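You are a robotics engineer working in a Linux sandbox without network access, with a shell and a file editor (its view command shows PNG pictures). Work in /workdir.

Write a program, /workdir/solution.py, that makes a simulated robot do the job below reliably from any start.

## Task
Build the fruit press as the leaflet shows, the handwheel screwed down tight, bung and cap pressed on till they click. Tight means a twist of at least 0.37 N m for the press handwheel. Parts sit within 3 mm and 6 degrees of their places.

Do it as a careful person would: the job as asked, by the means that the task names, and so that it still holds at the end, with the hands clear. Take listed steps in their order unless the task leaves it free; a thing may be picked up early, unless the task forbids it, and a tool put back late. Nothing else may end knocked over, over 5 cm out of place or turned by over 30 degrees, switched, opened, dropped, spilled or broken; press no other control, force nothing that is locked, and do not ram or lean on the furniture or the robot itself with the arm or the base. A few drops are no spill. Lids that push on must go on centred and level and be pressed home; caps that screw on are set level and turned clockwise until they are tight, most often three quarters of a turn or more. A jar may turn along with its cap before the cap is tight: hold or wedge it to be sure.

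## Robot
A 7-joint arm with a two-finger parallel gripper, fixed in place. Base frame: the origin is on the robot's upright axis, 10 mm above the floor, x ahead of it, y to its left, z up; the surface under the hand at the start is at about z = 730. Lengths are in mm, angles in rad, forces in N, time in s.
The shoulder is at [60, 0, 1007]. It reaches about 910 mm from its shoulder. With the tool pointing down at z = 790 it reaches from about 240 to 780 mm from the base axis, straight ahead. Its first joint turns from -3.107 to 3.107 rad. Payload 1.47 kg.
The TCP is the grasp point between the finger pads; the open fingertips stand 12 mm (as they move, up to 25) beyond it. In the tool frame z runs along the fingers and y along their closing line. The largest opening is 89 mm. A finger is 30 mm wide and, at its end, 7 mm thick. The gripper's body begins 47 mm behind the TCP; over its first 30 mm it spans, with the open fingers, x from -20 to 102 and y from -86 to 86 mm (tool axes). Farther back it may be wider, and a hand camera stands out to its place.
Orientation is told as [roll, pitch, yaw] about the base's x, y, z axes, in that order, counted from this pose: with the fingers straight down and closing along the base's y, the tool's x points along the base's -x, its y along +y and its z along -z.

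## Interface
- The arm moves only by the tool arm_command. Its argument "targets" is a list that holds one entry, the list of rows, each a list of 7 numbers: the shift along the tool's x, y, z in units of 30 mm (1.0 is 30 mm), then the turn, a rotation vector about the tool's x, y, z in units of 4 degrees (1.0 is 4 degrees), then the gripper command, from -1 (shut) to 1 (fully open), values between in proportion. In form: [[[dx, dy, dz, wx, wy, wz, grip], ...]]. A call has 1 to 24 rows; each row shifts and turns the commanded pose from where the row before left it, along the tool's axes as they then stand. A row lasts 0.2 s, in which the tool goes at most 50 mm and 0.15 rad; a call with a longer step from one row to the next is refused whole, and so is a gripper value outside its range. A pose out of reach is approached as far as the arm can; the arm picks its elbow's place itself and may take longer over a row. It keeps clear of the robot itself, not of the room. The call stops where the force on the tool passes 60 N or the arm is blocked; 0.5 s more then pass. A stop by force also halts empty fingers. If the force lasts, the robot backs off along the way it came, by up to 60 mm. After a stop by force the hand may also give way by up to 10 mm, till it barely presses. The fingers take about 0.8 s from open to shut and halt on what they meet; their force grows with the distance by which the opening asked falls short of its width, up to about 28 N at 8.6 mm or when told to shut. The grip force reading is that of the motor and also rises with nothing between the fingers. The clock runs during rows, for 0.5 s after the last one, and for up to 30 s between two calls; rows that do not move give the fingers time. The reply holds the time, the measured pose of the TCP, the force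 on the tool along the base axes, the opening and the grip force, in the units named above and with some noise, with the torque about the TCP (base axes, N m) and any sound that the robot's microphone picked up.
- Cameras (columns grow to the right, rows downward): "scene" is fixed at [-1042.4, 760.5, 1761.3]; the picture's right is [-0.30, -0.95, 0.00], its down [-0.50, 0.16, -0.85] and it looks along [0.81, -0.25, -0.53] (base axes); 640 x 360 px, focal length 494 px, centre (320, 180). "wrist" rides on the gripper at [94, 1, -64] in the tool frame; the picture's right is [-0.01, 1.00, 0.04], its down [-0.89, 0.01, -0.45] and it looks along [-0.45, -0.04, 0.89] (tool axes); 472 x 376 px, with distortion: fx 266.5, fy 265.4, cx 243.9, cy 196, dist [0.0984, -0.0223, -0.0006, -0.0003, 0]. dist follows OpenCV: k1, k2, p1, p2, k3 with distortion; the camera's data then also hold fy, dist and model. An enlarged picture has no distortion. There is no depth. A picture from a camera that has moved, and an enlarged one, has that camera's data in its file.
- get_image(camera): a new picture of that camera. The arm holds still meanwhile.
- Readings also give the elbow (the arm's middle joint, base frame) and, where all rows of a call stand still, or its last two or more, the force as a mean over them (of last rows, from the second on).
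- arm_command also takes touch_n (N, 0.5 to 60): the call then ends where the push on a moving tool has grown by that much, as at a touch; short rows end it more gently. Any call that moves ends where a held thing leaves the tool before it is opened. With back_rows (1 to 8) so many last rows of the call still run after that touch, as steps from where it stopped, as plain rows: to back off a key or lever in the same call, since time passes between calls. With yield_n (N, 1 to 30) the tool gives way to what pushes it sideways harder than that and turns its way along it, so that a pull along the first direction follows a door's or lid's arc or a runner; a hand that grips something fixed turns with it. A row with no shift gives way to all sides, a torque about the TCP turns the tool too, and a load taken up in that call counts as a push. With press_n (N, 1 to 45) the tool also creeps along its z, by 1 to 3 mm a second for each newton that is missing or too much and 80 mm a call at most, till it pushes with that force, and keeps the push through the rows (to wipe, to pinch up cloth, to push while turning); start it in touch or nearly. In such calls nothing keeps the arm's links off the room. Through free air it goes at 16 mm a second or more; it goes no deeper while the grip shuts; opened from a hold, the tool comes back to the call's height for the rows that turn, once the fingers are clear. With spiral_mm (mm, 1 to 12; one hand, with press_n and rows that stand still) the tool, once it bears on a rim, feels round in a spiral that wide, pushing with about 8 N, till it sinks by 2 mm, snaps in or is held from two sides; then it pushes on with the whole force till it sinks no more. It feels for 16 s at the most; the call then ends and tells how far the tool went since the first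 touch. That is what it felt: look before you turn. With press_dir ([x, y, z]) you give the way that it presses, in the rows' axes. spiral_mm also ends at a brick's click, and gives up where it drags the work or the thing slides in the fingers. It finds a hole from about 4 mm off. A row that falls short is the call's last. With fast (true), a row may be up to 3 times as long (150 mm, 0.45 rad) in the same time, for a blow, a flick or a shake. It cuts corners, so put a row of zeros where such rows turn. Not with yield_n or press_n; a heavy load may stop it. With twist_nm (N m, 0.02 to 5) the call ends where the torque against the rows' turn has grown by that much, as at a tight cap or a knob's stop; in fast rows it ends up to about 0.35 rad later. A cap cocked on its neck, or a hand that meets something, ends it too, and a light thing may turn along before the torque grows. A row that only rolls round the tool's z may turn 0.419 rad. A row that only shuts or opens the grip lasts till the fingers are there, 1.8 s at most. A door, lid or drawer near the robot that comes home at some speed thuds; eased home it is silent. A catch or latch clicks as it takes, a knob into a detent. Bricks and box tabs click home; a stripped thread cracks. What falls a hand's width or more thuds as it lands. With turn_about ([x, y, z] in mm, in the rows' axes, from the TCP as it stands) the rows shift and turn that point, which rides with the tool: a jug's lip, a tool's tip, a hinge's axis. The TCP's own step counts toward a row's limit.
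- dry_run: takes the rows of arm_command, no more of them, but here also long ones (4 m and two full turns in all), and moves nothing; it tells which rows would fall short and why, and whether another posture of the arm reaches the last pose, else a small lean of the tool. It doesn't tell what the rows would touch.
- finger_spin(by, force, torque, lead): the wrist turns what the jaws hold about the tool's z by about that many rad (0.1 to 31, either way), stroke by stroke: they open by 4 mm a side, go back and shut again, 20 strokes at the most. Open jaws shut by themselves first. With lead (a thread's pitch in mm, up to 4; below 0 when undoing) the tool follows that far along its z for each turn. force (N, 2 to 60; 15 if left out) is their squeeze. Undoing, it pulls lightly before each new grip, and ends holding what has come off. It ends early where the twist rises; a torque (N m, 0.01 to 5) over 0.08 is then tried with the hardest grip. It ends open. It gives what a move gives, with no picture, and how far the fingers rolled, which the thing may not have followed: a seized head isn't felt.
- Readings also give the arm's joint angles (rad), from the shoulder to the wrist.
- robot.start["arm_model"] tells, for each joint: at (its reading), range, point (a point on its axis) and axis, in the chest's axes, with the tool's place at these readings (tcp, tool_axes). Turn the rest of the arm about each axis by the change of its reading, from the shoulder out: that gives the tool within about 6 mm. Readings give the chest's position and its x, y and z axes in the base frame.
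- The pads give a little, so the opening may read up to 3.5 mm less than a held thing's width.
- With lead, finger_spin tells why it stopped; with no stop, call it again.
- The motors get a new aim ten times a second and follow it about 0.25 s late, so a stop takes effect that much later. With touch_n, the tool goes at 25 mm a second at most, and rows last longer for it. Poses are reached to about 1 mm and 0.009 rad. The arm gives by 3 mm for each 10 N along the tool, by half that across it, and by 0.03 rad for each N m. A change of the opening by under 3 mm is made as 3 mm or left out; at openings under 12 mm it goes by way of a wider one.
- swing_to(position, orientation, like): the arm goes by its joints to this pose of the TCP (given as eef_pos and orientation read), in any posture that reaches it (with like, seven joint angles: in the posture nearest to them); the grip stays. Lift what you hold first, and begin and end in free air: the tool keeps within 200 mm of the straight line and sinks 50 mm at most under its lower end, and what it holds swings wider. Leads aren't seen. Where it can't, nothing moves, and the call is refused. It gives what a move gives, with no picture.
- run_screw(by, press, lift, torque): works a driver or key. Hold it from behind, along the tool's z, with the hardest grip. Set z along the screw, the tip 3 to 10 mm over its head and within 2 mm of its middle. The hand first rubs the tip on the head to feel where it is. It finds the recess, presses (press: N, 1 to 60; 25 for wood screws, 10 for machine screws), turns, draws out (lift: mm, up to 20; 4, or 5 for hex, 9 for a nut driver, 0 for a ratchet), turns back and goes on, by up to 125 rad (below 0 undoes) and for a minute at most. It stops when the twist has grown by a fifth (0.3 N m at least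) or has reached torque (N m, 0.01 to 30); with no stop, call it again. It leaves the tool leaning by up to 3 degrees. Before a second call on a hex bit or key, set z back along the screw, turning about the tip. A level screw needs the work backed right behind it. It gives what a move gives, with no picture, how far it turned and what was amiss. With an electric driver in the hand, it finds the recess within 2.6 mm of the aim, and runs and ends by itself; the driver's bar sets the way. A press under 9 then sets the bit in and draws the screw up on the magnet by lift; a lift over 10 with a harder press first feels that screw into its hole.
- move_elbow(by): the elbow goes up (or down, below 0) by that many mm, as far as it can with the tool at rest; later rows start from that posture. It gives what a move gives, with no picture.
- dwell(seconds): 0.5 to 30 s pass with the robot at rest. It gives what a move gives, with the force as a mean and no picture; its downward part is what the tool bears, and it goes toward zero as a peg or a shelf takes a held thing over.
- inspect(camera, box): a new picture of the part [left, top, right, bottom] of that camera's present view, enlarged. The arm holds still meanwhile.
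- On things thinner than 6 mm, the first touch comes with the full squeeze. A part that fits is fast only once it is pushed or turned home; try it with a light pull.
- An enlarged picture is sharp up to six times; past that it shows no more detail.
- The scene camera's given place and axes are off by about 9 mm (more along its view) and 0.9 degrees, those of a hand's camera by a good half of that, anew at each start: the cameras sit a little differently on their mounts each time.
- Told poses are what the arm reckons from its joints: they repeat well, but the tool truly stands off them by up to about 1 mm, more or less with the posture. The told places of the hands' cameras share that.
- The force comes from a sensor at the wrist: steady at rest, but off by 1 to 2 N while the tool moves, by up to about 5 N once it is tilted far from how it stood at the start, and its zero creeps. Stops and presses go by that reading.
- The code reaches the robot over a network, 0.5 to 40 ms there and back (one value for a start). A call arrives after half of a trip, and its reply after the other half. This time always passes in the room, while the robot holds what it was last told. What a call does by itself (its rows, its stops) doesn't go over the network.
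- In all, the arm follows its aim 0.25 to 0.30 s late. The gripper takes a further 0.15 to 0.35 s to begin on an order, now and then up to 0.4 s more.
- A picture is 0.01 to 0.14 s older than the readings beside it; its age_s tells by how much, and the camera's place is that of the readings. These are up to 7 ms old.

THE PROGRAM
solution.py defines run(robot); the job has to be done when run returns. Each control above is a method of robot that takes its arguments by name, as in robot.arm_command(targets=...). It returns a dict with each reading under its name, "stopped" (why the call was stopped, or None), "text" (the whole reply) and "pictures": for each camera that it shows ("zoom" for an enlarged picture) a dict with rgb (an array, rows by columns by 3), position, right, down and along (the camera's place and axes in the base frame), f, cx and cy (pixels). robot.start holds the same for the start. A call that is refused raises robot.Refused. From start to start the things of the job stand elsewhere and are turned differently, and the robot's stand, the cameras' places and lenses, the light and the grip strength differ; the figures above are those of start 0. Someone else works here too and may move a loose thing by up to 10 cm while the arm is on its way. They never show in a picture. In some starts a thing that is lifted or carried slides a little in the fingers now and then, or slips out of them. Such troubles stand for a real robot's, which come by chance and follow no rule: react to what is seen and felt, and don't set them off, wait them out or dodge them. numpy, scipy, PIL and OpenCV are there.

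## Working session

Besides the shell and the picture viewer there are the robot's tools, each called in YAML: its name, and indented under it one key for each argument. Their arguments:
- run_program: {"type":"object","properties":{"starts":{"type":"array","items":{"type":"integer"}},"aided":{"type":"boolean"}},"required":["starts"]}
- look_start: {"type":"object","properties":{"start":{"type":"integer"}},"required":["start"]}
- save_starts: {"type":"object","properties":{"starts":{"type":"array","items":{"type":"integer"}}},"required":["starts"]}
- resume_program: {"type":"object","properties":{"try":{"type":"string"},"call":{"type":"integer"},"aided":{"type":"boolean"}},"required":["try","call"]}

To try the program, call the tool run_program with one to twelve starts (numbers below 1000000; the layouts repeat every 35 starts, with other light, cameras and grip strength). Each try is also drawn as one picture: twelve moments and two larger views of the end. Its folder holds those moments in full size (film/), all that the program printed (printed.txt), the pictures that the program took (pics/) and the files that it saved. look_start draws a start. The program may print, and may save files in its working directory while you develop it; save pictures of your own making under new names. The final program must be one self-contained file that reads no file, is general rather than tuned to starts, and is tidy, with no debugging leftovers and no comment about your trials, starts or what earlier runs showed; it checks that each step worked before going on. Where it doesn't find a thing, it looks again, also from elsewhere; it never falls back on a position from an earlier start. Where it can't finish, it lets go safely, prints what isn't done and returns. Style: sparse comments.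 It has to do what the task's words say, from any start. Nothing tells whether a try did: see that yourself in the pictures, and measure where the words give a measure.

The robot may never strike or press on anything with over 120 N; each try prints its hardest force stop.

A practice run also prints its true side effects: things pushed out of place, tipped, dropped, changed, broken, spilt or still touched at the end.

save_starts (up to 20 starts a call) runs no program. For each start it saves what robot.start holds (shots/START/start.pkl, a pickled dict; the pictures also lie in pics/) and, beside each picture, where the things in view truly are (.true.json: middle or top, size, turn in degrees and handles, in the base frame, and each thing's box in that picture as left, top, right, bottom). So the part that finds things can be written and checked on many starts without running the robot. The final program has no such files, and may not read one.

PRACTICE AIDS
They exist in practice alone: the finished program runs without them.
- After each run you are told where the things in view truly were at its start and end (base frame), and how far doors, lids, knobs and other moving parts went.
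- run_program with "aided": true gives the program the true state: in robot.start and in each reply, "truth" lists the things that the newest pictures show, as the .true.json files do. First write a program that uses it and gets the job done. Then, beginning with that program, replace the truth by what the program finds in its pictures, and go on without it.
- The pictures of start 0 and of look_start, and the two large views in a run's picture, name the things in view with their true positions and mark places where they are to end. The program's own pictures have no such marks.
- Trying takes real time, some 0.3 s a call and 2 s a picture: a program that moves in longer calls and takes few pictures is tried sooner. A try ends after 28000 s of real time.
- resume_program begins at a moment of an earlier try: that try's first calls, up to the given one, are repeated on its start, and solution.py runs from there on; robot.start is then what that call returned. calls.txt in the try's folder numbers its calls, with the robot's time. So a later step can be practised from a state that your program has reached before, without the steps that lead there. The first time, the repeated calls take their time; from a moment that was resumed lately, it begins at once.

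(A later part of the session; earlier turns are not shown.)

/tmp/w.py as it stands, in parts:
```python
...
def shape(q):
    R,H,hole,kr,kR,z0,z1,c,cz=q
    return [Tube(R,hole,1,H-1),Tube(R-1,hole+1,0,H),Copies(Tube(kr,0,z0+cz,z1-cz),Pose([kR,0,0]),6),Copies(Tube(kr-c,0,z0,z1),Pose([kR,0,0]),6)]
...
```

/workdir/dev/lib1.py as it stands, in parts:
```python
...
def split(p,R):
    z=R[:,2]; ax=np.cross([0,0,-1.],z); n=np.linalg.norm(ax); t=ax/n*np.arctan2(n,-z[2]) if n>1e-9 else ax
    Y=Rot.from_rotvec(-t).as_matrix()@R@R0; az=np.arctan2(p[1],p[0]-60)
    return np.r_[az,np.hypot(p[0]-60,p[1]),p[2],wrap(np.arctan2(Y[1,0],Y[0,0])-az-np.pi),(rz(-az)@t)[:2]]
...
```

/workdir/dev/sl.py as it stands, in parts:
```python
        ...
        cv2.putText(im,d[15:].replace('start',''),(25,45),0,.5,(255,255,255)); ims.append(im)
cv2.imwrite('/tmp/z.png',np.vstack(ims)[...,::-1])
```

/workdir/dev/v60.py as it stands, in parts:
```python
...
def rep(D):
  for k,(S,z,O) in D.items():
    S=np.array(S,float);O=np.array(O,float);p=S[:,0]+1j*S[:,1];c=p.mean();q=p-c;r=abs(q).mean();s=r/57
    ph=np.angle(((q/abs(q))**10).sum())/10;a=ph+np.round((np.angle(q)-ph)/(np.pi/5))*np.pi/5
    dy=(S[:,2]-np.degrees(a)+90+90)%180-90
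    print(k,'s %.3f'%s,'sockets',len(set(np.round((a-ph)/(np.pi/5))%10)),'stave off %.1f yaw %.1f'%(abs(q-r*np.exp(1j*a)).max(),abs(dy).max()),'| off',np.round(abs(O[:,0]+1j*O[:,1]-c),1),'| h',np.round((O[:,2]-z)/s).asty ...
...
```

run_program:
  starts: [69,70,71,72,74,75,76,77,78,79,80,81]

```text
start 69: the program ran to its end; ended at 1119 s after 772 calls; force stops 0; side effects: none; picture: runs/061_start69/film.png
truly, at the start (base frame, mm): oak stave middle [705.0, 18.0, 785.0], turned 139.0 degrees; oak stave middle [679.0, -12.0, 785.0], turned 139.0 degrees; oak stave middle [654.0, -42.0, 785.0], turned 139.0 degrees; oak stave middle [628.0, -71.0, 785.0], turned 139.0 degrees; oak stave middle [602.0, -101.0, 785.0], turned 139.0 degrees; oak stave middle [750.0, -21.0, 785.0], turned -39.0 degrees; oak stave middle [725.0, -51.0, 785.0], turned 139.0 degrees; oak stave middle [699.0, -81.0, 785.0], turned 139.0 degrees; oak stave middle [673.0, -111.0, 785.0], turned 139.0 degrees; oak stave middle [647.0, -140.0, 785.0], turned 139.0 degrees; basket hoop middle [208.0, -429.0, 747.0], turned -146.0 degrees; drain grid middle [130.0, -591.0, 745.0], turned 20.0 degrees; pressing plate middle [406.0, -588.0, 765.0], turned 63.0 degrees; pressing block middle [543.0, -177.0, 747.0], turned -13.0 degrees; pressing block middle [313.0, -501.0, 747.0], turned -63.0 degrees; thrust ring middle [612.0, -232.0, 741.0], turned 151.0 degrees
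truly, at the end (base frame, mm): oak stave middle [517.0, -273.0, 811.0], turned 151.0 degrees; oak stave middle [544.0, -330.0, 811.0], turned 78.0 degrees; oak stave middle [498.0, -373.0, 811.0], turned -173.0 degrees; oak stave middle [442.0, -341.0, 811.0], turned 114.0 degrees; oak stave middle [455.0, -280.0, 811.0], turned -139.0 degrees; oak stave middle [540.0, -296.0, 811.0], turned -65.0 degrees; oak stave middle [527.0, -359.0, 811.0], turned -137.0 degrees; oak stave middle [465.0, -366.0, 811.0], turned 151.0 degrees; oak stave middle [439.0, -308.0, 811.0], turned 79.0 degrees; oak stave middle [485.0, -266.0, 811.0], turned -173.0 degrees; basket hoop middle [491.0, -320.0, 846.0], turned -122.0 degrees; pressing plate middle [492.0, -320.0, 812.0], turned 70.0 degrees; pressing block middle [492.0, -319.0, 850.0], turned -22.0 degrees; pressing block middle [491.0, -319.0, 868.0], turned -56.0 degrees; thrust ring middle [491.0, -319.0, 881.0], turned 112.0 degrees; press handwheel middle [491.0, -319.0, 893.0], turned -127.0 degrees
The press is built.

start 70: the program ran to its end; ended at 1393 s after 964 calls; force stops 0; side effects: none; picture: runs/061_start70/film.png
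truly, at the start (base frame, mm): oak stave middle [-2.0, 480.0, 782.0], turned -103.0 degrees; oak stave middle [40.0, 470.0, 782.0], turned -103.0 degrees; oak stave middle [82.0, 461.0, 782.0], turned -103.0 degrees; oak stave middle [123.0, 451.0, 782.0], turned -103.0 degrees; oak stave middle [165.0, 442.0, 782.0], turned -103.0 degrees; oak stave middle [13.0, 543.0, 782.0], turned -103.0 degrees; oak stave middle [54.0, 534.0, 782.0], turned -103.0 degrees; oak stave middle [96.0, 524.0, 782.0], turned -103.0 degrees; oak stave middle [138.0, 515.0, 782.0], turned -103.0 degrees; oak stave middle [179.0, 505.0, 782.0], turned -103.0 degrees; basket hoop middle [464.0, 130.0, 741.0], turned -166.0 degrees; drain grid middle [600.0, -76.0, 739.0], turned -120.0 degrees; pressing plate middle [797.0, 195.0, 761.0], turned -133.0 degrees; pressing block middle [705.0, -110.0, 741.0], turned -142.0 degrees; pressing block middle [644.0, 24.0, 741.0], turned 125.0 degrees; thrust ring middle [267.0, 198.0, 734.0], turned -125.0 degrees
truly, at the end (base frame, mm): oak stave middle [362.0, 348.0, 811.0], turned -101.0 degrees; oak stave middle [411.0, 397.0, 811.0], turned -172.0 degrees; oak stave middle [472.0, 365.0, 811.0], turned -63.0 degrees; oak stave middle [460.0, 298.0, 811.0], turned -136.0 degrees; oak stave middle [393.0, 288.0, 811.0], turned 152.0 degrees; oak stave middle [368.0, 313.0, 811.0], turned -64.0 degrees; oak stave middle [379.0, 381.0, 811.0], turned -136.0 degrees; oak stave middle [447.0, 390.0, 811.0], turned 153.0 degrees; oak stave middle [477.0, 329.0, 811.0], turned -100.0 degrees; oak stave middle [429.0, 281.0, 811.0], turned -172.0 degrees; basket hoop middle [421.0, 339.0, 849.0], turned -139.0 degrees; pressing plate middle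 [419.0, 339.0, 812.0], turned -73.0 degrees; pressing block middle [419.0, 339.0, 873.0], turned 129.0 degrees; pressing block middle [419.0, 339.0, 852.0], turned 171.0 degrees; thrust ring middle [420.0, 340.0, 887.0], turned -78.0 degrees; press handwheel middle [420.0, 339.0, 900.0], turned -135.0 degrees
stave: it slipped out of the fingers
thrust ring: it slipped out of the fingers
The press is built.

start 71: the program ran to its end; ended at 1320 s after 903 calls; force stops 0; side effects: none; picture: runs/061_start71/film.png
truly, at the start (base frame, mm): oak stave middle [492.0, 366.0, 800.0], turned 160.0 degrees; oak stave middle [478.0, 326.0, 800.0], turned 160.0 degrees; oak stave middle [463.0, 285.0, 800.0], turned 160.0 degrees; oak stave middle [449.0, 245.0, 800.0], turned 160.0 degrees; oak stave middle [434.0, 205.0, 800.0], turned 160.0 degrees; oak stave middle [554.0, 344.0, 800.0], turned 160.0 degrees; oak stave middle [539.0, 304.0, 800.0], turned 160.0 degrees; oak stave middle [525.0, 263.0, 800.0], turned 160.0 degrees; oak stave middle [510.0, 223.0, 800.0], turned 160.0 degrees; oak stave middle [495.0, 182.0, 800.0], turned 160.0 degrees; basket hoop middle [458.0, -304.0, 758.0], turned 29.0 degrees; drain grid middle [462.0, -535.0, 756.0], turned -179.0 degrees; pressing plate middle [647.0, -251.0, 779.0], turned -10.0 degrees; pressing block middle [614.0, -372.0, 758.0], turned 0.0 degrees; pressing block middle [653.0, -510.0, 758.0], turned -29.0 degrees; thrust ring middle [420.0, 112.0, 752.0], turned -149.0 degrees
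truly, at the end (base frame, mm): oak stave middle [569.0, 7.0, 829.0], turned -135.0 degrees; oak stave middle [600.0, 24.0, 829.0], turned -170.0 degrees; oak stave middle [661.0, -7.0, 829.0], turned 116.0 degrees; oak stave middle [650.0, -75.0, 829.0], turned -135.0 degrees; oak stave middle [583.0, -86.0, 829.0], turned 153.0 degrees; oak stave middle [635.0, 18.0, 829.0], turned 155.0 degrees; oak stave middle [667.0, -44.0, 829.0], turned -99.0 degrees; oak stave middle [618.0, -91.0, 829.0], turned -170.0 degrees; oak stave middle [557.0, -60.0, 829.0], turned 117.0 degrees; oak stave middle [551.0, -25.0, 829.0], turned -100.0 degrees; basket hoop middle [610.0, -35.0, 867.0], turned 52.0 degrees; pressing plate middle [609.0, -34.0, 830.0], turned 10.0 degrees; pressing block middle [609.0, -34.0, 871.0], turned -100.0 degrees; pressing block middle [609.0, -33.0, 891.0], turned -97.0 degrees; thrust ring middle [610.0, -33.0, 905.0], turned -174.0 degrees; press handwheel middle [609.0, -34.0, 919.0], turned -180.0 degrees
The press is built.

start 72: the program ran to its end; ended at 1155 s after 806 calls; force stops 0; side effects: none; picture: runs/061_start72/film.png
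truly, at the start (base frame, mm): oak stave middle [120.0, 502.0, 797.0], turned -137.0 degrees; oak stave middle [147.0, 473.0, 797.0], turned -137.0 degrees; oak stave middle [174.0, 444.0, 797.0], turned -137.0 degrees; oak stave middle [200.0, 416.0, 797.0], turned -137.0 degrees; oak stave middle [227.0, 387.0, 797.0], turned -137.0 degrees; oak stave middle [164.0, 543.0, 797.0], turned -137.0 degrees; oak stave middle [191.0, 514.0, 797.0], turned -137.0 degrees; oak stave middle [218.0, 485.0, 797.0], turned -137.0 degrees; oak stave middle [244.0, 456.0, 797.0], turned -137.0 degrees; oak stave middle [271.0, 428.0, 797.0], turned -137.0 degrees; basket hoop middle [476.0, 131.0, 759.0], turned -76.0 degrees; drain grid middle [606.0, -65.0, 757.0], turned -175.0 degrees; pressing plate middle [696.0, 172.0, 777.0], turned 165.0 degrees; pressing block middle [139.0, 669.0, 759.0], turned 37.0 degrees; pressing block middle [716.0, 39.0, 759.0], turned -109.0 degrees; thrust ring middle [376.0, 171.0, 753.0], turned -171.0 degrees
truly, at the end (base frame, mm): oak stave middle [438.0, 344.0, 823.0], turned 138.0 degrees; oak stave middle [426.0, 405.0, 823.0], turned -115.0 degrees; oak stave middle [481.0, 436.0, 823.0], turned 172.0 degrees; oak stave middle [527.0, 393.0, 823.0], turned -79.0 degrees; oak stave middle [523.0, 360.0, 823.0], turned -117.0 degrees; oak stave middle [422.0, 373.0, 823.0], turned -79.0 degrees; oak stave middle [449.0, 429.0, 823.0], turned -151.0 degrees; oak stave middle [511.0, 422.0, 823.0], turned 136.0 degrees; oak stave middle [500.0, 336.0, 823.0], turned -153.0 degrees; oak stave middle [469.0, 332.0, 823.0], turned 173.0 degrees; basket hoop middle [474.0, 384.0, 858.0], turned -49.0 degrees; pressing plate middle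 [475.0, 384.0, 824.0], turned 68.0 degrees; pressing block middle [475.0, 383.0, 861.0], turned -135.0 degrees; pressing block middle [474.0, 384.0, 880.0], turned 154.0 degrees; thrust ring middle [474.0, 383.0, 893.0], turned -164.0 degrees; press handwheel middle [475.0, 383.0, 905.0], turned 30.0 degrees
bung: the fingers did not close on the bung
The press is built.

start 74: the program ran to its end; ended at 1155 s after 801 calls; force stops 0; side effects: none; picture: runs/061_start74/film.png
truly, at the start (base frame, mm): oak stave middle [306.0, 597.0, 784.0], turned -159.0 degrees; oak stave middle [319.0, 560.0, 784.0], turned -159.0 degrees; oak stave middle [333.0, 523.0, 784.0], turned -159.0 degrees; oak stave middle [347.0, 487.0, 784.0], turned -159.0 degrees; oak stave middle [361.0, 450.0, 784.0], turned -159.0 degrees; oak stave middle [361.0, 618.0, 784.0], turned -159.0 degrees; oak stave middle [375.0, 581.0, 784.0], turned -159.0 degrees; oak stave middle [389.0, 544.0, 784.0], turned -159.0 degrees; oak stave middle [403.0, 508.0, 784.0], turned -159.0 degrees; oak stave middle [416.0, 471.0, 784.0], turned -159.0 degrees; basket hoop middle [377.0, 22.0, 746.0], turned 167.0 degrees; drain grid middle [490.0, -214.0, 744.0], turned 94.0 degrees; pressing plate middle [538.0, 57.0, 764.0], turned -126.0 degrees; pressing block middle [346.0, 368.0, 746.0], turned 79.0 degrees; pressing block middle [658.0, -124.0, 746.0], turned 174.0 degrees; thrust ring middle [310.0, 231.0, 740.0], turned 151.0 degrees
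truly, at the end (base frame, mm): oak stave middle [473.0, 222.0, 810.0], turned -67.0 degrees; oak stave middle [488.0, 283.0, 810.0], turned -139.0 degrees; oak stave middle [551.0, 288.0, 810.0], turned 149.0 degrees; oak stave middle [574.0, 230.0, 810.0], turned -104.0 degrees; oak stave middle [527.0, 190.0, 810.0], turned -174.0 degrees; oak stave middle [471.0, 255.0, 810.0], turned -103.0 degrees; oak stave middle [518.0, 296.0, 810.0], turned -175.0 degrees; oak stave middle [572.0, 263.0, 810.0], turned -70.0 degrees; oak stave middle [557.0, 202.0, 810.0], turned -139.0 degrees; oak stave middle [494.0, 197.0, 810.0], turned 150.0 degrees; basket hoop middle [522.0, 243.0, 845.0], turned -154.0 degrees; pressing plate middle [522.0, 243.0, 811.0], turned 100.0 degrees; pressing block middle [522.0, 244.0, 867.0], turned 76.0 degrees; pressing block middle [522.0, 243.0, 848.0], turned -145.0 degrees; thrust ring middle [523.0, 243.0, 880.0], turned 140.0 degrees; press handwheel middle [523.0, 243.0, 892.0], turned -71.0 degrees
The press is built.

start 75: the program ran to its end; ended at 1127 s after 746 calls; force stops 0; side effects: none; picture: runs/061_start75/film.png
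truly, at the start (base frame, mm): oak stave middle [279.0, 557.0, 794.0], turned -170.0 degrees; oak stave middle [286.0, 516.0, 794.0], turned -171.0 degrees; oak stave middle [293.0, 475.0, 794.0], turned -172.0 degrees; oak stave middle [300.0, 434.0, 794.0], turned -170.0 degrees; oak stave middle [307.0, 393.0, 794.0], turned -170.0 degrees; oak stave middle [342.0, 567.0, 794.0], turned -170.0 degrees; oak stave middle [349.0, 526.0, 794.0], turned -170.0 degrees; oak stave middle [356.0, 485.0, 794.0], turned 9.0 degrees; oak stave middle [363.0, 444.0, 794.0], turned -170.0 degrees; oak stave middle [370.0, 403.0, 794.0], turned -170.0 degrees; basket hoop middle [344.0, -68.0, 753.0], turned -1.0 degrees; drain grid middle [391.0, -255.0, 751.0], turned 84.0 degrees; pressing plate middle [510.0, 2.0, 773.0], turned 151.0 degrees; pressing block middle [659.0, -11.0, 753.0], turned -136.0 degrees; pressing block middle [461.0, 346.0, 753.0], turned -118.0 degrees; thrust ring middle [298.0, 105.0, 747.0], turned 167.0 degrees
truly, at the end (base frame, mm): oak stave middle [439.0, 185.0, 821.0], turned -92.0 degrees; oak stave middle [480.0, 237.0, 821.0], turned -166.0 degrees; oak stave middle [542.0, 214.0, 821.0], turned 123.0 degrees; oak stave middle [540.0, 147.0, 821.0], turned -128.0 degrees; oak stave middle [475.0, 129.0, 821.0], turned 159.0 degrees; oak stave middle [452.0, 217.0, 821.0], turned -128.0 degrees; oak stave middle [515.0, 235.0, 821.0], turned 159.0 degrees; oak stave middle [552.0, 179.0, 821.0], turned 88.0 degrees; oak stave middle [511.0, 128.0, 821.0], turned -165.0 degrees; oak stave middle [448.0, 151.0, 821.0], turned 123.0 degrees; basket hoop middle [496.0, 182.0, 858.0], turned -6.0 degrees; pressing plate middle [496.0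, 182.0, 822.0], turned 157.0 degrees; pressing block middle [495.0, 183.0, 882.0], turned -104.0 degrees; pressing block middle [496.0, 182.0, 862.0], turned 20.0 degrees; thrust ring middle [496.0, 182.0, 896.0], turned 108.0 degrees; press handwheel middle [495.0, 182.0, 908.0], turned -32.0 degrees
The press is built.

start 76: the program ran to its end; ended at 1104 s after 756 calls; force stops 0; side effects: none; picture: runs/061_start76/film.png
truly, at the start (base frame, mm): oak stave middle [619.0, 132.0, 790.0], turned 127.0 degrees; oak stave middle [586.0, 108.0, 790.0], turned 127.0 degrees; oak stave middle [554.0, 83.0, 790.0], turned 127.0 degrees; oak stave middle [521.0, 59.0, 790.0], turned 127.0 degrees; oak stave middle [489.0, 34.0, 790.0], turned 127.0 degrees; oak stave middle [656.0, 83.0, 790.0], turned 127.0 degrees; oak stave middle [624.0, 58.0, 790.0], turned 127.0 degrees; oak stave middle [591.0, 34.0, 790.0], turned 127.0 degrees; oak stave middle [559.0, 9.0, 790.0], turned 127.0 degrees; oak stave middle [526.0, -15.0, 790.0], turned 127.0 degrees; basket hoop middle [232.0, -377.0, 751.0], turned -92.0 degrees; drain grid middle [103.0, -586.0, 749.0], turned 162.0 degrees; pressing plate middle [404.0, -454.0, 770.0], turned -85.0 degrees; pressing block middle [414.0, -590.0, 751.0], turned 45.0 degrees; pressing block middle [703.0, -83.0, 751.0], turned 97.0 degrees; thrust ring middle [369.0, -122.0, 745.0], turned -143.0 degrees
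truly, at the end (base frame, mm): oak stave middle [546.0, -180.0, 818.0], turned 151.0 degrees; oak stave middle [569.0, -204.0, 818.0], turned 114.0 degrees; oak stave middle [557.0, -268.0, 818.0], turned -137.0 degrees; oak stave middle [492.0, -277.0, 818.0], turned 151.0 degrees; oak stave middle [465.0, -217.0, 818.0], turned 79.0 degrees; oak stave middle [573.0, -238.0, 818.0], turned 78.0 degrees; oak stave middle [526.0, -282.0, 818.0], turned -173.0 degrees; oak stave middle [469.0, -251.0, 818.0], turned 115.0 degrees; oak stave middle [481.0, -188.0, 818.0], turned -138.0 degrees; oak stave middle [512.0, -173.0, 818.0], turned -174.0 degrees; basket hoop middle [518.0, -227.0, 854.0], turned -49.0 degrees; pressing plate middle [519.0, -229.0, 818.0], turned -47.0 degrees; pressing block middle [519.0, -228.0, 857.0], turned 67.0 degrees; pressing block middle [518.0, -229.0, 876.0], turned -151.0 degrees; thrust ring middle [519.0, -228.0, 890.0], turned -167.0 degrees; press handwheel middle [519.0, -228.0, 902.0], turned 44.0 degrees
The press is built.

start 77: the program ran to its end; ended at 1193 s after 808 calls; force stops 0; side effects: none; picture: runs/061_start77/film.png
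truly, at the start (base frame, mm): oak stave middle [227.0, 697.0, 792.0], turned -171.0 degrees; oak stave middle [233.0, 658.0, 792.0], turned -171.0 degrees; oak stave middle [239.0, 618.0, 792.0], turned -171.0 degrees; oak stave middle [246.0, 578.0, 792.0], turned -171.0 degrees; oak stave middle [252.0, 538.0, 792.0], turned -171.0 degrees; oak stave middle [287.0, 707.0, 792.0], turned -171.0 degrees; oak stave middle [294.0, 667.0, 792.0], turned -171.0 degrees; oak stave middle [300.0, 627.0, 792.0], turned -171.0 degrees; oak stave middle [306.0, 588.0, 792.0], turned -171.0 degrees; oak stave middle [312.0, 548.0, 792.0], turned -171.0 degrees; basket hoop middle [510.0, 123.0, 753.0], turned -83.0 degrees; drain grid middle [578.0, -45.0, 751.0], turned 53.0 degrees; pressing plate middle [626.0, 184.0, 772.0], turned 12.0 degrees; pressing block middle [670.0, -55.0, 753.0], turned -131.0 degrees; pressing block middle [340.0, 467.0, 753.0], turned -154.0 degrees; thrust ring middle [402.0, 466.0, 747.0], turned -31.0 degrees
truly, at the end (base frame, mm): oak stave middle [461.0, 368.0, 819.0], turned -126.0 degrees; oak stave middle [522.0, 388.0, 819.0], turned 162.0 degrees; oak stave middle [560.0, 336.0, 819.0], turned -90.0 degrees; oak stave middle [522.0, 284.0, 819.0], turned -162.0 degrees; oak stave middle [489.0, 284.0, 819.0], turned 162.0 degrees; oak stave middle [489.0, 388.0, 819.0], turned -163.0 degrees; oak stave middle [550.0, 368.0, 819.0], turned -54.0 degrees; oak stave middle [549.0, 304.0, 819.0], turned -126.0 degrees; oak stave middle [461.0, 304.0, 819.0], turned -54.0 degrees; oak stave middle [451.0, 336.0, 819.0], turned -90.0 degrees; basket hoop middle [505.0, 336.0, 855.0], turned -65.0 degrees; pressing plate middle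 [505.0, 336.0, 820.0], turned -131.0 degrees; pressing block middle [505.0, 337.0, 858.0], turned 123.0 degrees; pressing block middle [505.0, 336.0, 877.0], turned -155.0 degrees; thrust ring middle [506.0, 335.0, 891.0], turned -63.0 degrees; press handwheel middle [505.0, 336.0, 903.0], turned 37.0 degrees
pressing plate: it slipped out of the fingers
The press is built.

start 78: the program ran to its end; ended at 1492 s after 1022 calls; force stops 0; side effects: none; picture: runs/061_start78/film.png
truly, at the start (base frame, mm): oak stave middle [101.0, 639.0, 791.0], turned -142.0 degrees; oak stave middle [125.0, 607.0, 791.0], turned -142.0 degrees; oak stave middle [149.0, 576.0, 791.0], turned 40.0 degrees; oak stave middle [173.0, 544.0, 791.0], turned -142.0 degrees; oak stave middle [198.0, 512.0, 791.0], turned -142.0 degrees; oak stave middle [149.0, 676.0, 791.0], turned -142.0 degrees; oak stave middle [173.0, 644.0, 791.0], turned -142.0 degrees; oak stave middle [197.0, 613.0, 791.0], turned -142.0 degrees; oak stave middle [222.0, 581.0, 791.0], turned -142.0 degrees; oak stave middle [246.0, 549.0, 791.0], turned -142.0 degrees; basket hoop middle [446.0, 212.0, 753.0], turned -66.0 degrees; drain grid middle [502.0, 79.0, 751.0], turned -107.0 degrees; pressing plate middle [700.0, 252.0, 772.0], turned -137.0 degrees; pressing block middle [311.0, 641.0, 753.0], turned 48.0 degrees; pressing block middle [642.0, 109.0, 753.0], turned -48.0 degrees; thrust ring middle [321.0, 225.0, 747.0], turned 59.0 degrees
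truly, at the end (base frame, mm): oak stave middle [319.0, 385.0, 818.0], turned 111.0 degrees; oak stave middle [338.0, 445.0, 818.0], turned -141.0 degrees; oak stave middle [401.0, 447.0, 818.0], turned -33.0 degrees; oak stave middle [422.0, 387.0, 818.0], turned -105.0 degrees; oak stave middle [372.0, 348.0, 818.0], turned -178.0 degrees; oak stave middle [319.0, 418.0, 818.0], turned -105.0 degrees; oak stave middle [369.0, 457.0, 818.0], turned -178.0 degrees; oak stave middle [421.0, 421.0, 818.0], turned -71.0 degrees; oak stave middle [404.0, 359.0, 818.0], turned -143.0 degrees; oak stave middle [340.0, 358.0, 818.0], turned 148.0 degrees; basket hoop middle [370.0, 402.0, 853.0], turned -30.0 degrees; pressing plate middle [370.0, 403.0, 819.0], turned -113.0 degrees; pressing block middle [370.0, 403.0, 876.0], turned -108.0 degrees; pressing block middle [370.0, 403.0, 857.0], turned -159.0 degrees; thrust ring middle [371.0, 403.0, 889.0], turned 69.0 degrees; press handwheel middle [371.0, 403.0, 901.0], turned 42.0 degrees
stave: it slipped out of the fingers
The press is built.

start 79: the program ran to its end; ended at 1195 s after 818 calls; force stops 0; side effects: none; picture: runs/061_start79/film.png
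truly, at the start (base frame, mm): oak stave middle [472.0, 423.0, 796.0], turned 166.0 degrees; oak stave middle [462.0, 383.0, 796.0], turned 166.0 degrees; oak stave middle [452.0, 343.0, 796.0], turned 166.0 degrees; oak stave middle [442.0, 302.0, 796.0], turned 166.0 degrees; oak stave middle [433.0, 262.0, 796.0], turned 166.0 degrees; oak stave middle [533.0, 409.0, 796.0], turned 166.0 degrees; oak stave middle [523.0, 368.0, 796.0], turned 168.0 degrees; oak stave middle [514.0, 328.0, 796.0], turned 166.0 degrees; oak stave middle [504.0, 287.0, 796.0], turned 166.0 degrees; oak stave middle [494.0, 247.0, 796.0], turned 166.0 degrees; basket hoop middle [485.0, -270.0, 755.0], turned -82.0 degrees; drain grid middle [424.0, -466.0, 753.0], turned 151.0 degrees; pressing plate middle [692.0, -169.0, 775.0], turned -141.0 degrees; pressing block middle [761.0, -332.0, 755.0], turned -87.0 degrees; pressing block middle [631.0, -511.0, 755.0], turned 160.0 degrees; thrust ring middle [410.0, 76.0, 749.0], turned 66.0 degrees
truly, at the end (base frame, mm): oak stave middle [511.0, 73.0, 823.0], turned -113.0 degrees; oak stave middle [568.0, 108.0, 823.0], turned 176.0 degrees; oak stave middle [618.0, 65.0, 823.0], turned 104.0 degrees; oak stave middle [594.0, 4.0, 823.0], turned -149.0 degrees; oak stave middle [560.0, -4.0, 823.0], turned 176.0 degrees; oak stave middle [534.0, 99.0, 823.0], turned -148.0 degrees; oak stave middle [600.0, 95.0, 823.0], turned 140.0 degrees; oak stave middle [616.0, 30.0, 823.0], turned -112.0 degrees; oak stave middle [527.0, 9.0, 823.0], turned 140.0 degrees; oak stave middle [509.0, 39.0, 823.0], turned 104.0 degrees; basket hoop middle [563.0, 52.0, 860.0], turned -31.0 degrees; pressing plate middle [564.0, 51.0,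 824.0], turned 22.0 degrees; pressing block middle [563.0, 51.0, 864.0], turned -29.0 degrees; pressing block middle [563.0, 52.0, 883.0], turned 94.0 degrees; thrust ring middle [564.0, 52.0, 897.0], turned -72.0 degrees; press handwheel middle [564.0, 52.0, 910.0], turned -31.0 degrees
drain grid: the drain grid does not show where it was
block: it slipped out of the fingers
The press is built.

start 80: the program ran to its end; ended at 1055 s after 714 calls; force stops 0; side effects: none; picture: runs/061_start80/film.png
truly, at the start (base frame, mm): oak stave middle [510.0, 449.0, 796.0], turned -178.0 degrees; oak stave middle [511.0, 409.0, 796.0], turned 3.0 degrees; oak stave middle [513.0, 369.0, 796.0], turned -178.0 degrees; oak stave middle [515.0, 329.0, 796.0], turned -178.0 degrees; oak stave middle [516.0, 289.0, 796.0], turned -178.0 degrees; oak stave middle [571.0, 451.0, 796.0], turned -178.0 degrees; oak stave middle [572.0, 411.0, 796.0], turned -178.0 degrees; oak stave middle [574.0, 371.0, 796.0], turned -178.0 degrees; oak stave middle [576.0, 331.0, 796.0], turned 5.0 degrees; oak stave middle [577.0, 291.0, 796.0], turned -178.0 degrees; basket hoop middle [554.0, -42.0, 757.0], turned 175.0 degrees; drain grid middle [555.0, -220.0, 755.0], turned -89.0 degrees; pressing plate middle [764.0, -83.0, 776.0], turned -108.0 degrees; pressing block middle [716.0, -253.0, 757.0], turned 179.0 degrees; pressing block middle [742.0, -341.0, 757.0], turned -128.0 degrees; thrust ring middle [443.0, 100.0, 751.0], turned -105.0 degrees
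truly, at the end (base frame, mm): oak stave middle [604.0, 143.0, 822.0], turned -90.0 degrees; oak stave middle [642.0, 194.0, 822.0], turned 18.0 degrees; oak stave middle [703.0, 174.0, 822.0], turned 126.0 degrees; oak stave middle [703.0, 110.0, 822.0], turned -126.0 degrees; oak stave middle [642.0, 91.0, 822.0], turned 162.0 degrees; oak stave middle [615.0, 174.0, 822.0], turned -128.0 degrees; oak stave middle [676.0, 194.0, 822.0], turned 161.0 degrees; oak stave middle [713.0, 142.0, 822.0], turned -91.0 degrees; oak stave middle [676.0, 91.0, 822.0], turned 17.0 degrees; oak stave middle [615.0, 110.0, 822.0], turned 127.0 degrees; basket hoop middle [659.0, 143.0, 858.0], turned -165.0 degrees; pressing plate middle [659.0, 142.0, 823.0], turned 32.0 degrees; pressing block middle [659.0, 142.0, 861.0], turned -146.0 degrees; pressing block middle [659.0, 142.0, 880.0], turned 27.0 degrees; thrust ring middle [659.0, 143.0, 894.0], turned -100.0 degrees; press handwheel middle [659.0, 142.0, 906.0], turned -174.0 degrees
The press is built.

start 81: the program ran to its end; ended at 1549 s after 1122 calls; force stops 0; side effects: none; picture: runs/061_start81/film.png
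truly, at the start (base frame, mm): oak stave middle [538.0, -46.0, 796.0], turned 119.0 degrees; oak stave middle [503.0, -66.0, 796.0], turned 119.0 degrees; oak stave middle [469.0, -85.0, 796.0], turned 119.0 degrees; oak stave middle [435.0, -104.0, 796.0], turned 119.0 degrees; oak stave middle [401.0, -124.0, 796.0], turned 119.0 degrees; oak stave middle [567.0, -99.0, 796.0], turned 119.0 degrees; oak stave middle [533.0, -118.0, 796.0], turned 119.0 degrees; oak stave middle [499.0, -137.0, 796.0], turned 119.0 degrees; oak stave middle [464.0, -157.0, 796.0], turned 119.0 degrees; oak stave middle [430.0, -176.0, 796.0], turned 119.0 degrees; basket hoop middle [27.0, -413.0, 758.0], turned -60.0 degrees; drain grid middle [-10.0, -537.0, 756.0], turned 22.0 degrees; pressing plate middle [229.0, -608.0, 776.0], turned -71.0 degrees; pressing block middle [309.0, -523.0, 758.0], turned -146.0 degrees; pressing block middle [83.0, -582.0, 758.0], turned -38.0 degrees; thrust ring middle [185.0, -247.0, 752.0], turned 143.0 degrees
truly, at the end (base frame, mm): oak stave middle [386.0, -283.0, 822.0], turned 147.0 degrees; oak stave middle [408.0, -341.0, 822.0], turned 76.0 degrees; oak stave middle [359.0, -381.0, 822.0], turned -178.0 degrees; oak stave middle [307.0, -347.0, 822.0], turned 110.0 degrees; oak stave middle [305.0, -313.0, 822.0], turned -106.0 degrees; oak stave middle [407.0, -308.0, 822.0], turned 110.0 degrees; oak stave middle [391.0, -369.0, 822.0], turned -142.0 degrees; oak stave middle [328.0, -372.0, 822.0], turned 146.0 degrees; oak stave middle [323.0, -286.0, 822.0], turned -141.0 degrees; oak stave middle [354.0, -274.0, 822.0], turned -178.0 degrees; basket hoop middle [356.0, -327.0, 857.0], turned -1.0 degrees; pressing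 plate middle [357.0, -328.0, 823.0], turned 146.0 degrees; pressing block middle [358.0, -327.0, 861.0], turned 86.0 degrees; pressing block middle [358.0, -327.0, 879.0], turned 9.0 degrees; thrust ring middle [357.0, -327.0, 892.0], turned -166.0 degrees; press handwheel middle [357.0, -328.0, 904.0], turned 134.0 degrees
pressing plate: it slipped out of the fingers
cap: the cap is not on its seat
The press is built.
```

```bash
cd /workdir; cat > dev/v61.py <<'E'
from v60 import rep
rep({
69:([(517,-273,151),(544,-330,78),(498,-373,-173),(442,-341,114),(455,-280,-139),(540,-296,-65),(527,-359,-137),(465,-366,151),(439,-308,79),(485,-266,-173)],811,[(491,-320,846),(492,-320,812),(492,-319,850),(491,-319,868),(491,-319,881),(491,-319,893)]),
70:([(362,348,-101),(411,397,-172),(472,365,-63),(460,298,-136),(393,288,152),(368,313,-64),(379,381,-136),(447,390,153),(477,329,-100),(429,281,-172)],811,[(421,339,849),(419,339,812),(419,339,852),(419,339,873),(420,340,887),(420,339,900)]),
71:([(569,7,-135),(600,24,-170),(661,-7,116),(650,-75,-135),(583,-86,153),(635,18,155),(667,-44,-99),(618,-91,-170),(557,-60,117),(551,-25,-100)],829,[(610,-35,867),(609,-34,830),(609,-34,871),(609,-33,891),(610,-33,905),(609,-34,919)]),
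72:([(438,344,138),(426,405,-115),(481,436,172),(527,393,-79),(523,360,-117),(422,373,-79),(449,429,-151),(511,422,136),(500,336,-153),(469,332,173)],823,[(474,384,858),(475,384,824),(475,383,861),(474,384,880),(474,383,893),(475,383,905)]),
74:([(473,222,-67),(488,283,-139),(551,288,149),(574,230,-104),(527,190,-174),(471,255,-103),(518,296,-175),(572,263,-70),(557,202,-139),(494,197,150)],810,[(522,243,845),(522,243,811),(522,243,848),(522,244,867),(523,243,880),(523,243,892)]),
75:([(439,185,-92),(480,237,-166),(542,214,123),(540,147,-128),(475,129,159),(452,217,-128),(515,235,159),(552,179,88),(511,128,-165),(448,151,123)],821,[(496,182,858),(496,182,822),(496,182,862),(495,183,882),(496,182,896),(495,182,908)]),
76:([(546,-180,151),(569,-204,114),(557,-268,-137),(492,-277,151),(465,-217,79),(573,-238,78),(526,-282,-173),(469,-251,115),(481,-188,-138),(512,-173,-174)],818,[(518,-227,854),(519,-229,818),(519,-228,857),(518,-229,876),(519,-228,890),(519,-228,902)]),
77:([(461,368,-126),(522,388,162),(560,336,-90),(522,284,-162),(489,284,162),(489,388,-163),(550,368,-54),(549,304,-126),(461,304,-54),(451,336,-90)],819,[(505,336,855),(505,336,820),(505,337,858),(505,336,877),(506,335,891),(505,336,903)]),
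78:([(319,385,111),(338,445,-141),(401,447,-33),(422,387,-105),(372,348,-178),(319,418,-105),(369,457,-178),(421,421,-71),(404,359,-143),(340,358,148)],818,[(370,402,853),(370,403,819),(370,403,857),(370,403,876),(371,403,889),(371,403,901)]),
79:([(511,73,-113),(568,108,176),(618,65,104),(594,4,-149),(560,-4,176),(534,99,-148),(600,95,140),(616,30,-112),(527,9,140),(509,39,104)],823,[(563,52,860),(564,51,824),(563,51,864),(563,52,883),(564,52,897),(564,52,910)]),
80:([(604,143,-90),(642,194,18),(703,174,126),(703,110,-126),(642,91,162),(615,174,-128),(676,194,161),(713,142,-91),(676,91,17),(615,110,127)],822,[(659,143,858),(659,142,823),(659,142,861),(659,142,880),(659,143,894),(659,142,906)]),
81:([(386,-283,147),(408,-341,76),(359,-381,-178),(307,-347,110),(305,-313,-106),(407,-308,110),(391,-369,-142),(328,-372,146),(323,-286,-141),(354,-274,-178)],822,[(356,-327,857),(357,-328,823),(358,-327,861),(358,-327,879),(357,-327,892),(357,-328,904)]),
})
E
cat > dev/ends.py <<'E'
import glob,cv2,sys,numpy as np
rows=[]
for d in sorted(glob.glob(f'/workdir/runs/{sys.argv[1]}_start*')):
    im=cv2.imread(sorted(glob.glob(d+'/film/11_*.png'))[0]); h,w=im.shape[:2]
    x=im.astype(np.float32); red=np.log(x[...,2]+20)-np.log(x[...,1]+20)
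    m=cv2.GaussianBlur((red>0.55).astype(np.float32),(0,0),22); m[:, :w//5]=0; m[:,w*4//5:]=0; m[h*3//4:]=0
    _,_,_,(u,v)=cv2.minMaxLoc(m)
    c=cv2.getRectSubPix(im,(128,128),(u,v-22)); c=cv2.resize(c,(288,288),interpolation=cv2.INTER_CUBIC)
    cv2.putText(c,d.split('start')[1],(4,20),0,0.7,(0,255,255),2); rows.append(c)
rows+=[0*rows[0]]*(12-len(rows))
cv2.imwrite('/tmp/z.png',np.vstack([np.hstack(rows[i:i+4]) for i in (0,4,8)]))
E
cd dev; python3 v61.py; python3 ends.py 061; cat ../runs/061_start*/printed.txt | grep -c slipped; ls ../runs/061_start81/pics/*.png | tail -42 | xargs -n1 basename | tr '\n' ' '
```

```text
69 s 0.941 sockets 10 stave off 0.9 yaw 1.6 | off [0.8 1.1 0.8 0.3 0.3 0.3] | h [37  1 41 61 74 87]
70 s 1.020 sockets 10 stave off 0.8 yaw 1.5 | off [1.2 0.8 0.8 0.8 1.  0.2] | h [37  1 40 61 74 87]
71 s 1.021 sockets 10 stave off 1.1 yaw 2.1 | off [1.4 0.1 0.1 0.9 1.3 0.1] | h [37  1 41 61 74 88]
72 s 0.932 sockets 10 stave off 2.0 yaw 2.0 | off [1.2 1.1 0.4 1.2 0.6 0.4] | h [38  1 41 61 75 88]
74 s 0.936 sockets 10 stave off 0.7 yaw 2.4 | off [0.6 0.6 0.6 1.5 0.6 0.6] | h [37  1 41 61 75 88]
75 s 0.992 sockets 10 stave off 0.9 yaw 1.5 | off [0.6 0.6 0.6 0.9 0.6 0.4] | h [37  1 41 61 76 88]
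76 s 0.968 sockets 10 stave off 0.9 yaw 1.2 | off [1.3 1.2 0.2 1.6 0.2 0.2] | h [37  0 40 60 74 87]
77 s 0.957 sockets 10 stave off 0.5 yaw 0.9 | off [0.4 0.4 1.1 0.4 1.2 0.4] | h [38  1 41 61 75 88]
78 s 0.949 sockets 10 stave off 0.8 yaw 2.5 | off [0.7 0.7 0.7 0.7 0.7 0.7] | h [37  1 41 61 75 87]
79 s 0.988 sockets 10 stave off 0.6 yaw 0.8 | off [0.7 0.9 1.1 0.7 0.4 0.4] | h [37  1 42 61 75 88]
80 s 0.954 sockets 10 stave off 0.8 yaw 1.9 | off [0.7 0.3 0.3 0.3 0.7 0.3] | h [38  1 41 61 76 88]
81 s 0.938 sockets 10 stave off 0.6 yaw 1.0 | off [0.9 0.6 1.3 1.3 0.4 0.6] | h [37  1 42 61 75 87]
6
799_zoom.png 800_zoom.png 814_zoom.png 820_zoom.png 821_zoom.png 839_zoom.png 902_zoom.png 908_zoom.png 917_zoom.png 923_zoom.png 924_zoom.png 938_zoom.png 942_zoom.png 946_zoom.png 950_zoom.png 953_zoom.png 957_zoom.png 958_zoom.png 960_zoom.png 961_zoom.png 963_zoom.png 964_zoom.png 966_zoom.png 967_zoom.png 969_zoom.png 970_zoom.png 972_zoom.png 973_zoom.png 975_zoom.png 976_zoom.png 978_zoom.png 979_zoom.png 981_zoom.png 982_zoom.png 984_zoom.png 985_zoom.png 987_zoom.png 988_zoom.png 990_zoom.png 991_zoom.png 993_zoom.png 994_zoom.png 
```

View /tmp/z.png

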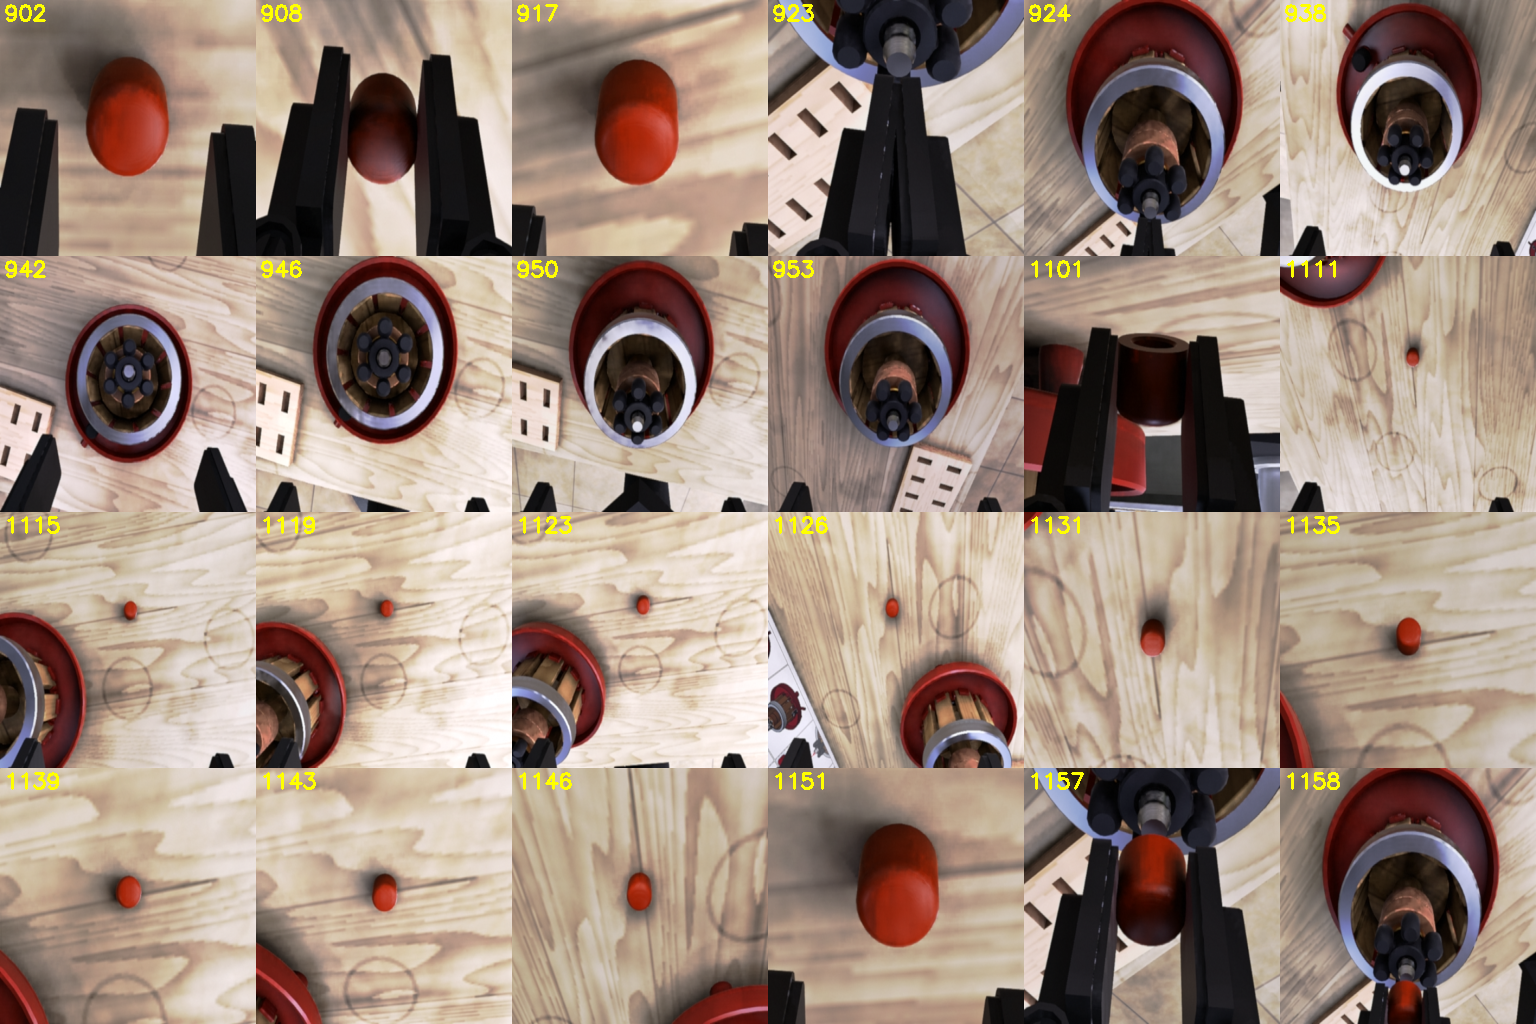

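```bash
cd /workdir; cmp solution.py /tmp/final_v1.py && echo same; grep -v dry_run runs/061_start81/calls.txt | awk '$1>895 && $1<945{printf "%s:%s:%s ",$1,$2,substr($4,1,3)}'; echo; python3 - <<'E'
import glob,cv2,os,numpy as np
fs=sorted(glob.glob('/workdir/runs/061_start81/pics/*_zoom.png'),key=lambda f:int(os.path.basename(f).split('_')[0]))
n=[int(os.path.basename(f).split('_')[0]) for f in fs]
print([k for k in n if k>994])
pick=[f for f,k in zip(fs,n) if 900<k<=953]+fs[-14:]
rows=[]
for f in pick[:24]:
    c=cv2.resize(cv2.imread(f),(256,256),interpolation=cv2.INTER_AREA); cv2.putText(c,os.path.basename(f).split('_')[0],(4,20),0,0.7,(0,255,255),2); rows.append(c)
rows+=[0*rows[0]]*(24-len(rows))
cv2.imwrite('/tmp/z.png',np.vstack([np.hstack(rows[i:i+6]) for i in range(0,24,6)]))
E
```

```text
same
896:1273.0:ins 897:1278.4:arm 898:1283.7:arm 899:1285.3:arm 900:1285.3:ins 901:1285.3:ins 902:1286.9:arm 903:1286.9:ins 904:1286.9:ins 905:1288.5:arm 906:1288.5:ins 907:1288.5:ins 908:1290.1:arm 909:1290.2:ins 910:1290.2:ins 911:1291.8:arm 912:1291.8:ins 913:1291.8:ins 914:1293.4:arm 915:1293.4:ins 916:1293.4:ins 917:1295.0:arm 918:1295.0:ins 919:1295.0:ins 920:1296.6:arm 921:1296.6:ins 922:1296.6:ins 923:1298.2:arm 924:1298.2:ins 925:1298.2:ins 926:1299.8:arm 927:1299.8:ins 928:1299.8:ins 929:1301.5:arm 930:1301.5:ins 931:1301.5:ins 932:1303.2:arm 933:1303.2:ins 934:1303.2:ins 935:1305.0:arm 936:1305.0:ins 937:1305.0:ins 939:1318.8:arm 940:1321.4:arm 941:1322.2:arm 942:1322.2:ins 944:1325.6:arm 
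[1000, 1004, 1008, 1012, 1015, 1020, 1023, 1027, 1031, 1034, 1039, 1045, 1055, 1059, 1063, 1067, 1070, 1075, 1079, 1083, 1087, 1090, 1095, 1101, 1111, 1115, 1119, 1123, 1126, 1131, 1135, 1139, 1143, 1146, 1151, 1157, 1158]
```

View /tmp/z.png

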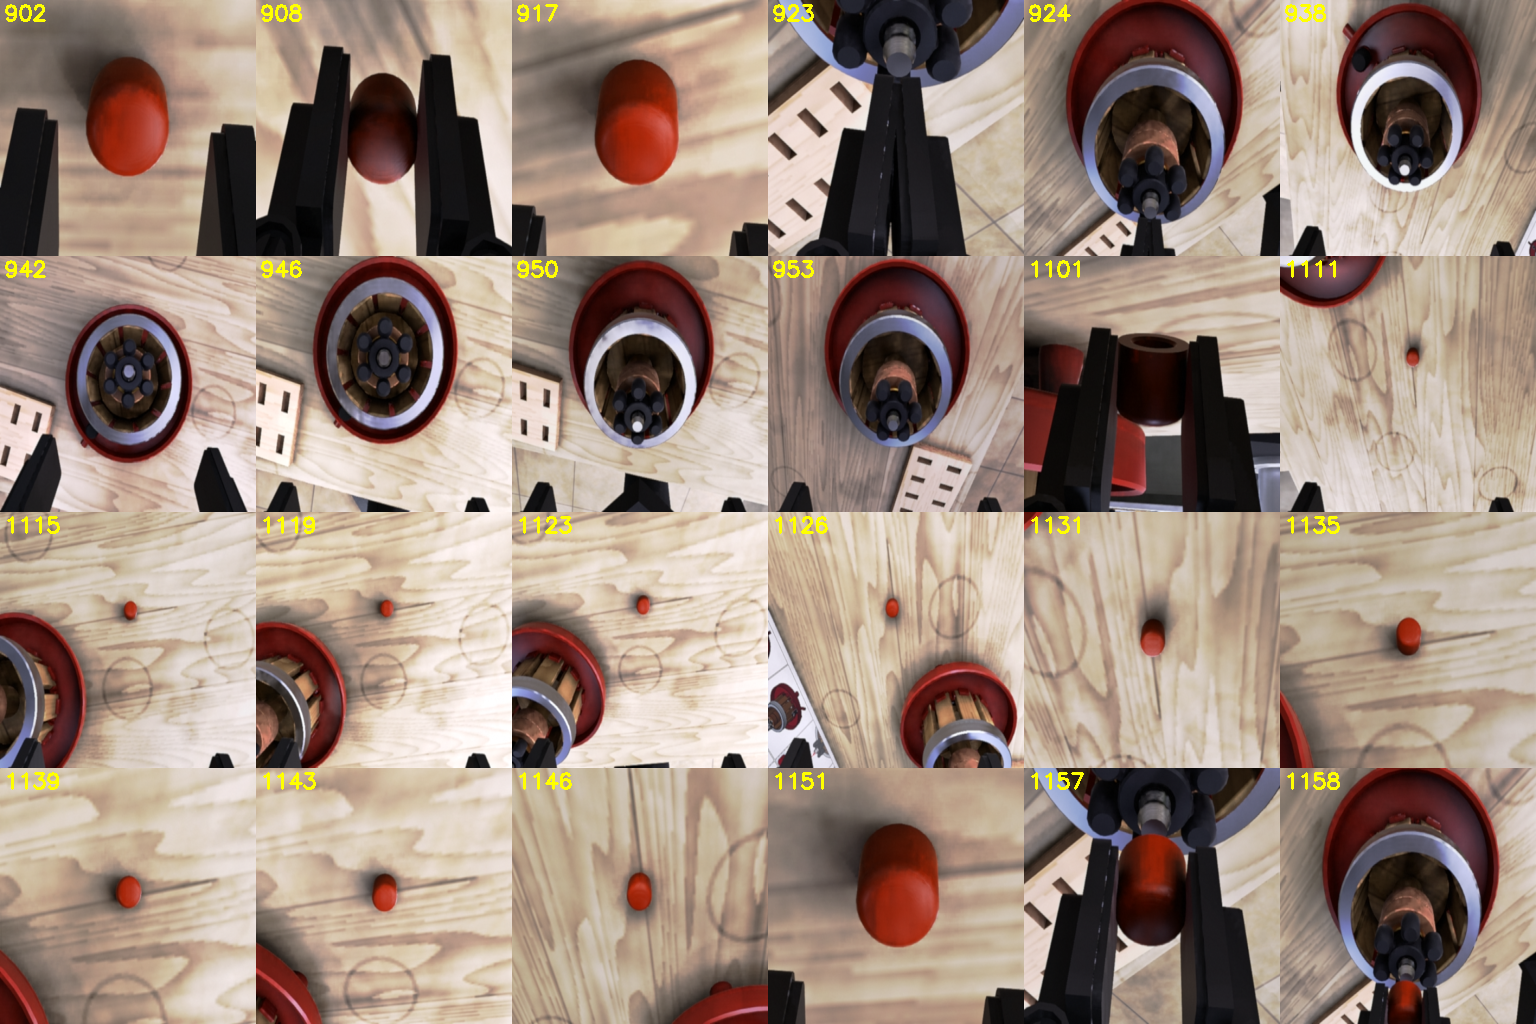

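```bash
cd /workdir; awk '$1>=858 && $1<=885{printf "%s:%s:%s ",$1,$2,substr($4,1,3)}' runs/061_start81/calls.txt; echo; awk '$1>=835 && $1<858{printf "%s:%s:%s ",$1,$2,substr($4,1,3)}' runs/061_start81/calls.txt; echo; cat runs/061_start81/printed.txt; ls runs/061_start81/pics | awk -F_ '$1>=900 && $1<=940' | tr '\n' ' '; cat runs/061_start81/pics/923_zoom.json | head -c 600; grep -rhi "width" runs/00[1-9]_start0/printed.txt 2>/dev/null | head -8 | cut -c1-250; python3 - <<'E'
import cv2,numpy as np
a=[cv2.resize(cv2.imread(f'/workdir/runs/061_start81/pics/{k}_zoom.png'),(560,560)) for k in (923,924)]
cv2.imwrite('/tmp/z.png',np.uint8(255*(np.hstack(a)/255)**0.55))
E
```

```text
858:1228.2:dry 859:1228.2:dry 860:1231.0:arm 861:1231.0:ins 862:1232.0:arm 863:1233.5:arm 864:1234.7:arm 865:1235.9:arm 866:1239.5:arm 867:1239.5:ins 868:1239.5:ins 869:1240.6:arm 870:1243.0:arm 871:1245.5:arm 872:1246.9:arm 873:1248.0:arm 874:1249.4:arm 875:1250.5:arm 876:1252.8:arm 877:1256.3:arm 878:1256.4:dry 879:1257.6:arm 880:1260.8:arm 881:1260.8:ins 882:1260.8:dry 883:1264.2:arm 884:1265.0:arm 885:1265.0:ins 
835:1197.8:arm 836:1198.6:arm 837:1199.9:arm 838:1201.3:arm 839:1202.6:arm 840:1203.8:arm 841:1204.1:dry 842:1204.1:dry 843:1205.3:arm 844:1210.3:arm 845:1212.2:arm 846:1212.2:ins 847:1213.2:arm 848:1214.8:arm 849:1215.9:arm 850:1217.1:arm 851:1219.8:arm 852:1219.8:ins 853:1220.6:arm 854:1224.3:arm 855:1225.4:arm 856:1226.8:arm 857:1228.0:arm 
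pressing plate: it slipped out of the fingers
cap: the cap is not on its seat
The press is built.
902_zoom.json 902_zoom.png 908_zoom.json 908_zoom.png 917_zoom.json 917_zoom.png 923_zoom.json 923_zoom.png 924_zoom.json 924_zoom.png 938_zoom.json 938_zoom.png {"position": [337.3, -419.2, 1034.5], "right": [-0.9818, 0.1832, -0.0513], "down": [0.1289, 0.8383, 0.5298], "along": [0.14, 0.5135, -0.8466], "f": 806.9, "cx": 211.4, "cy": -16.8, "age_s": 0.021}
```

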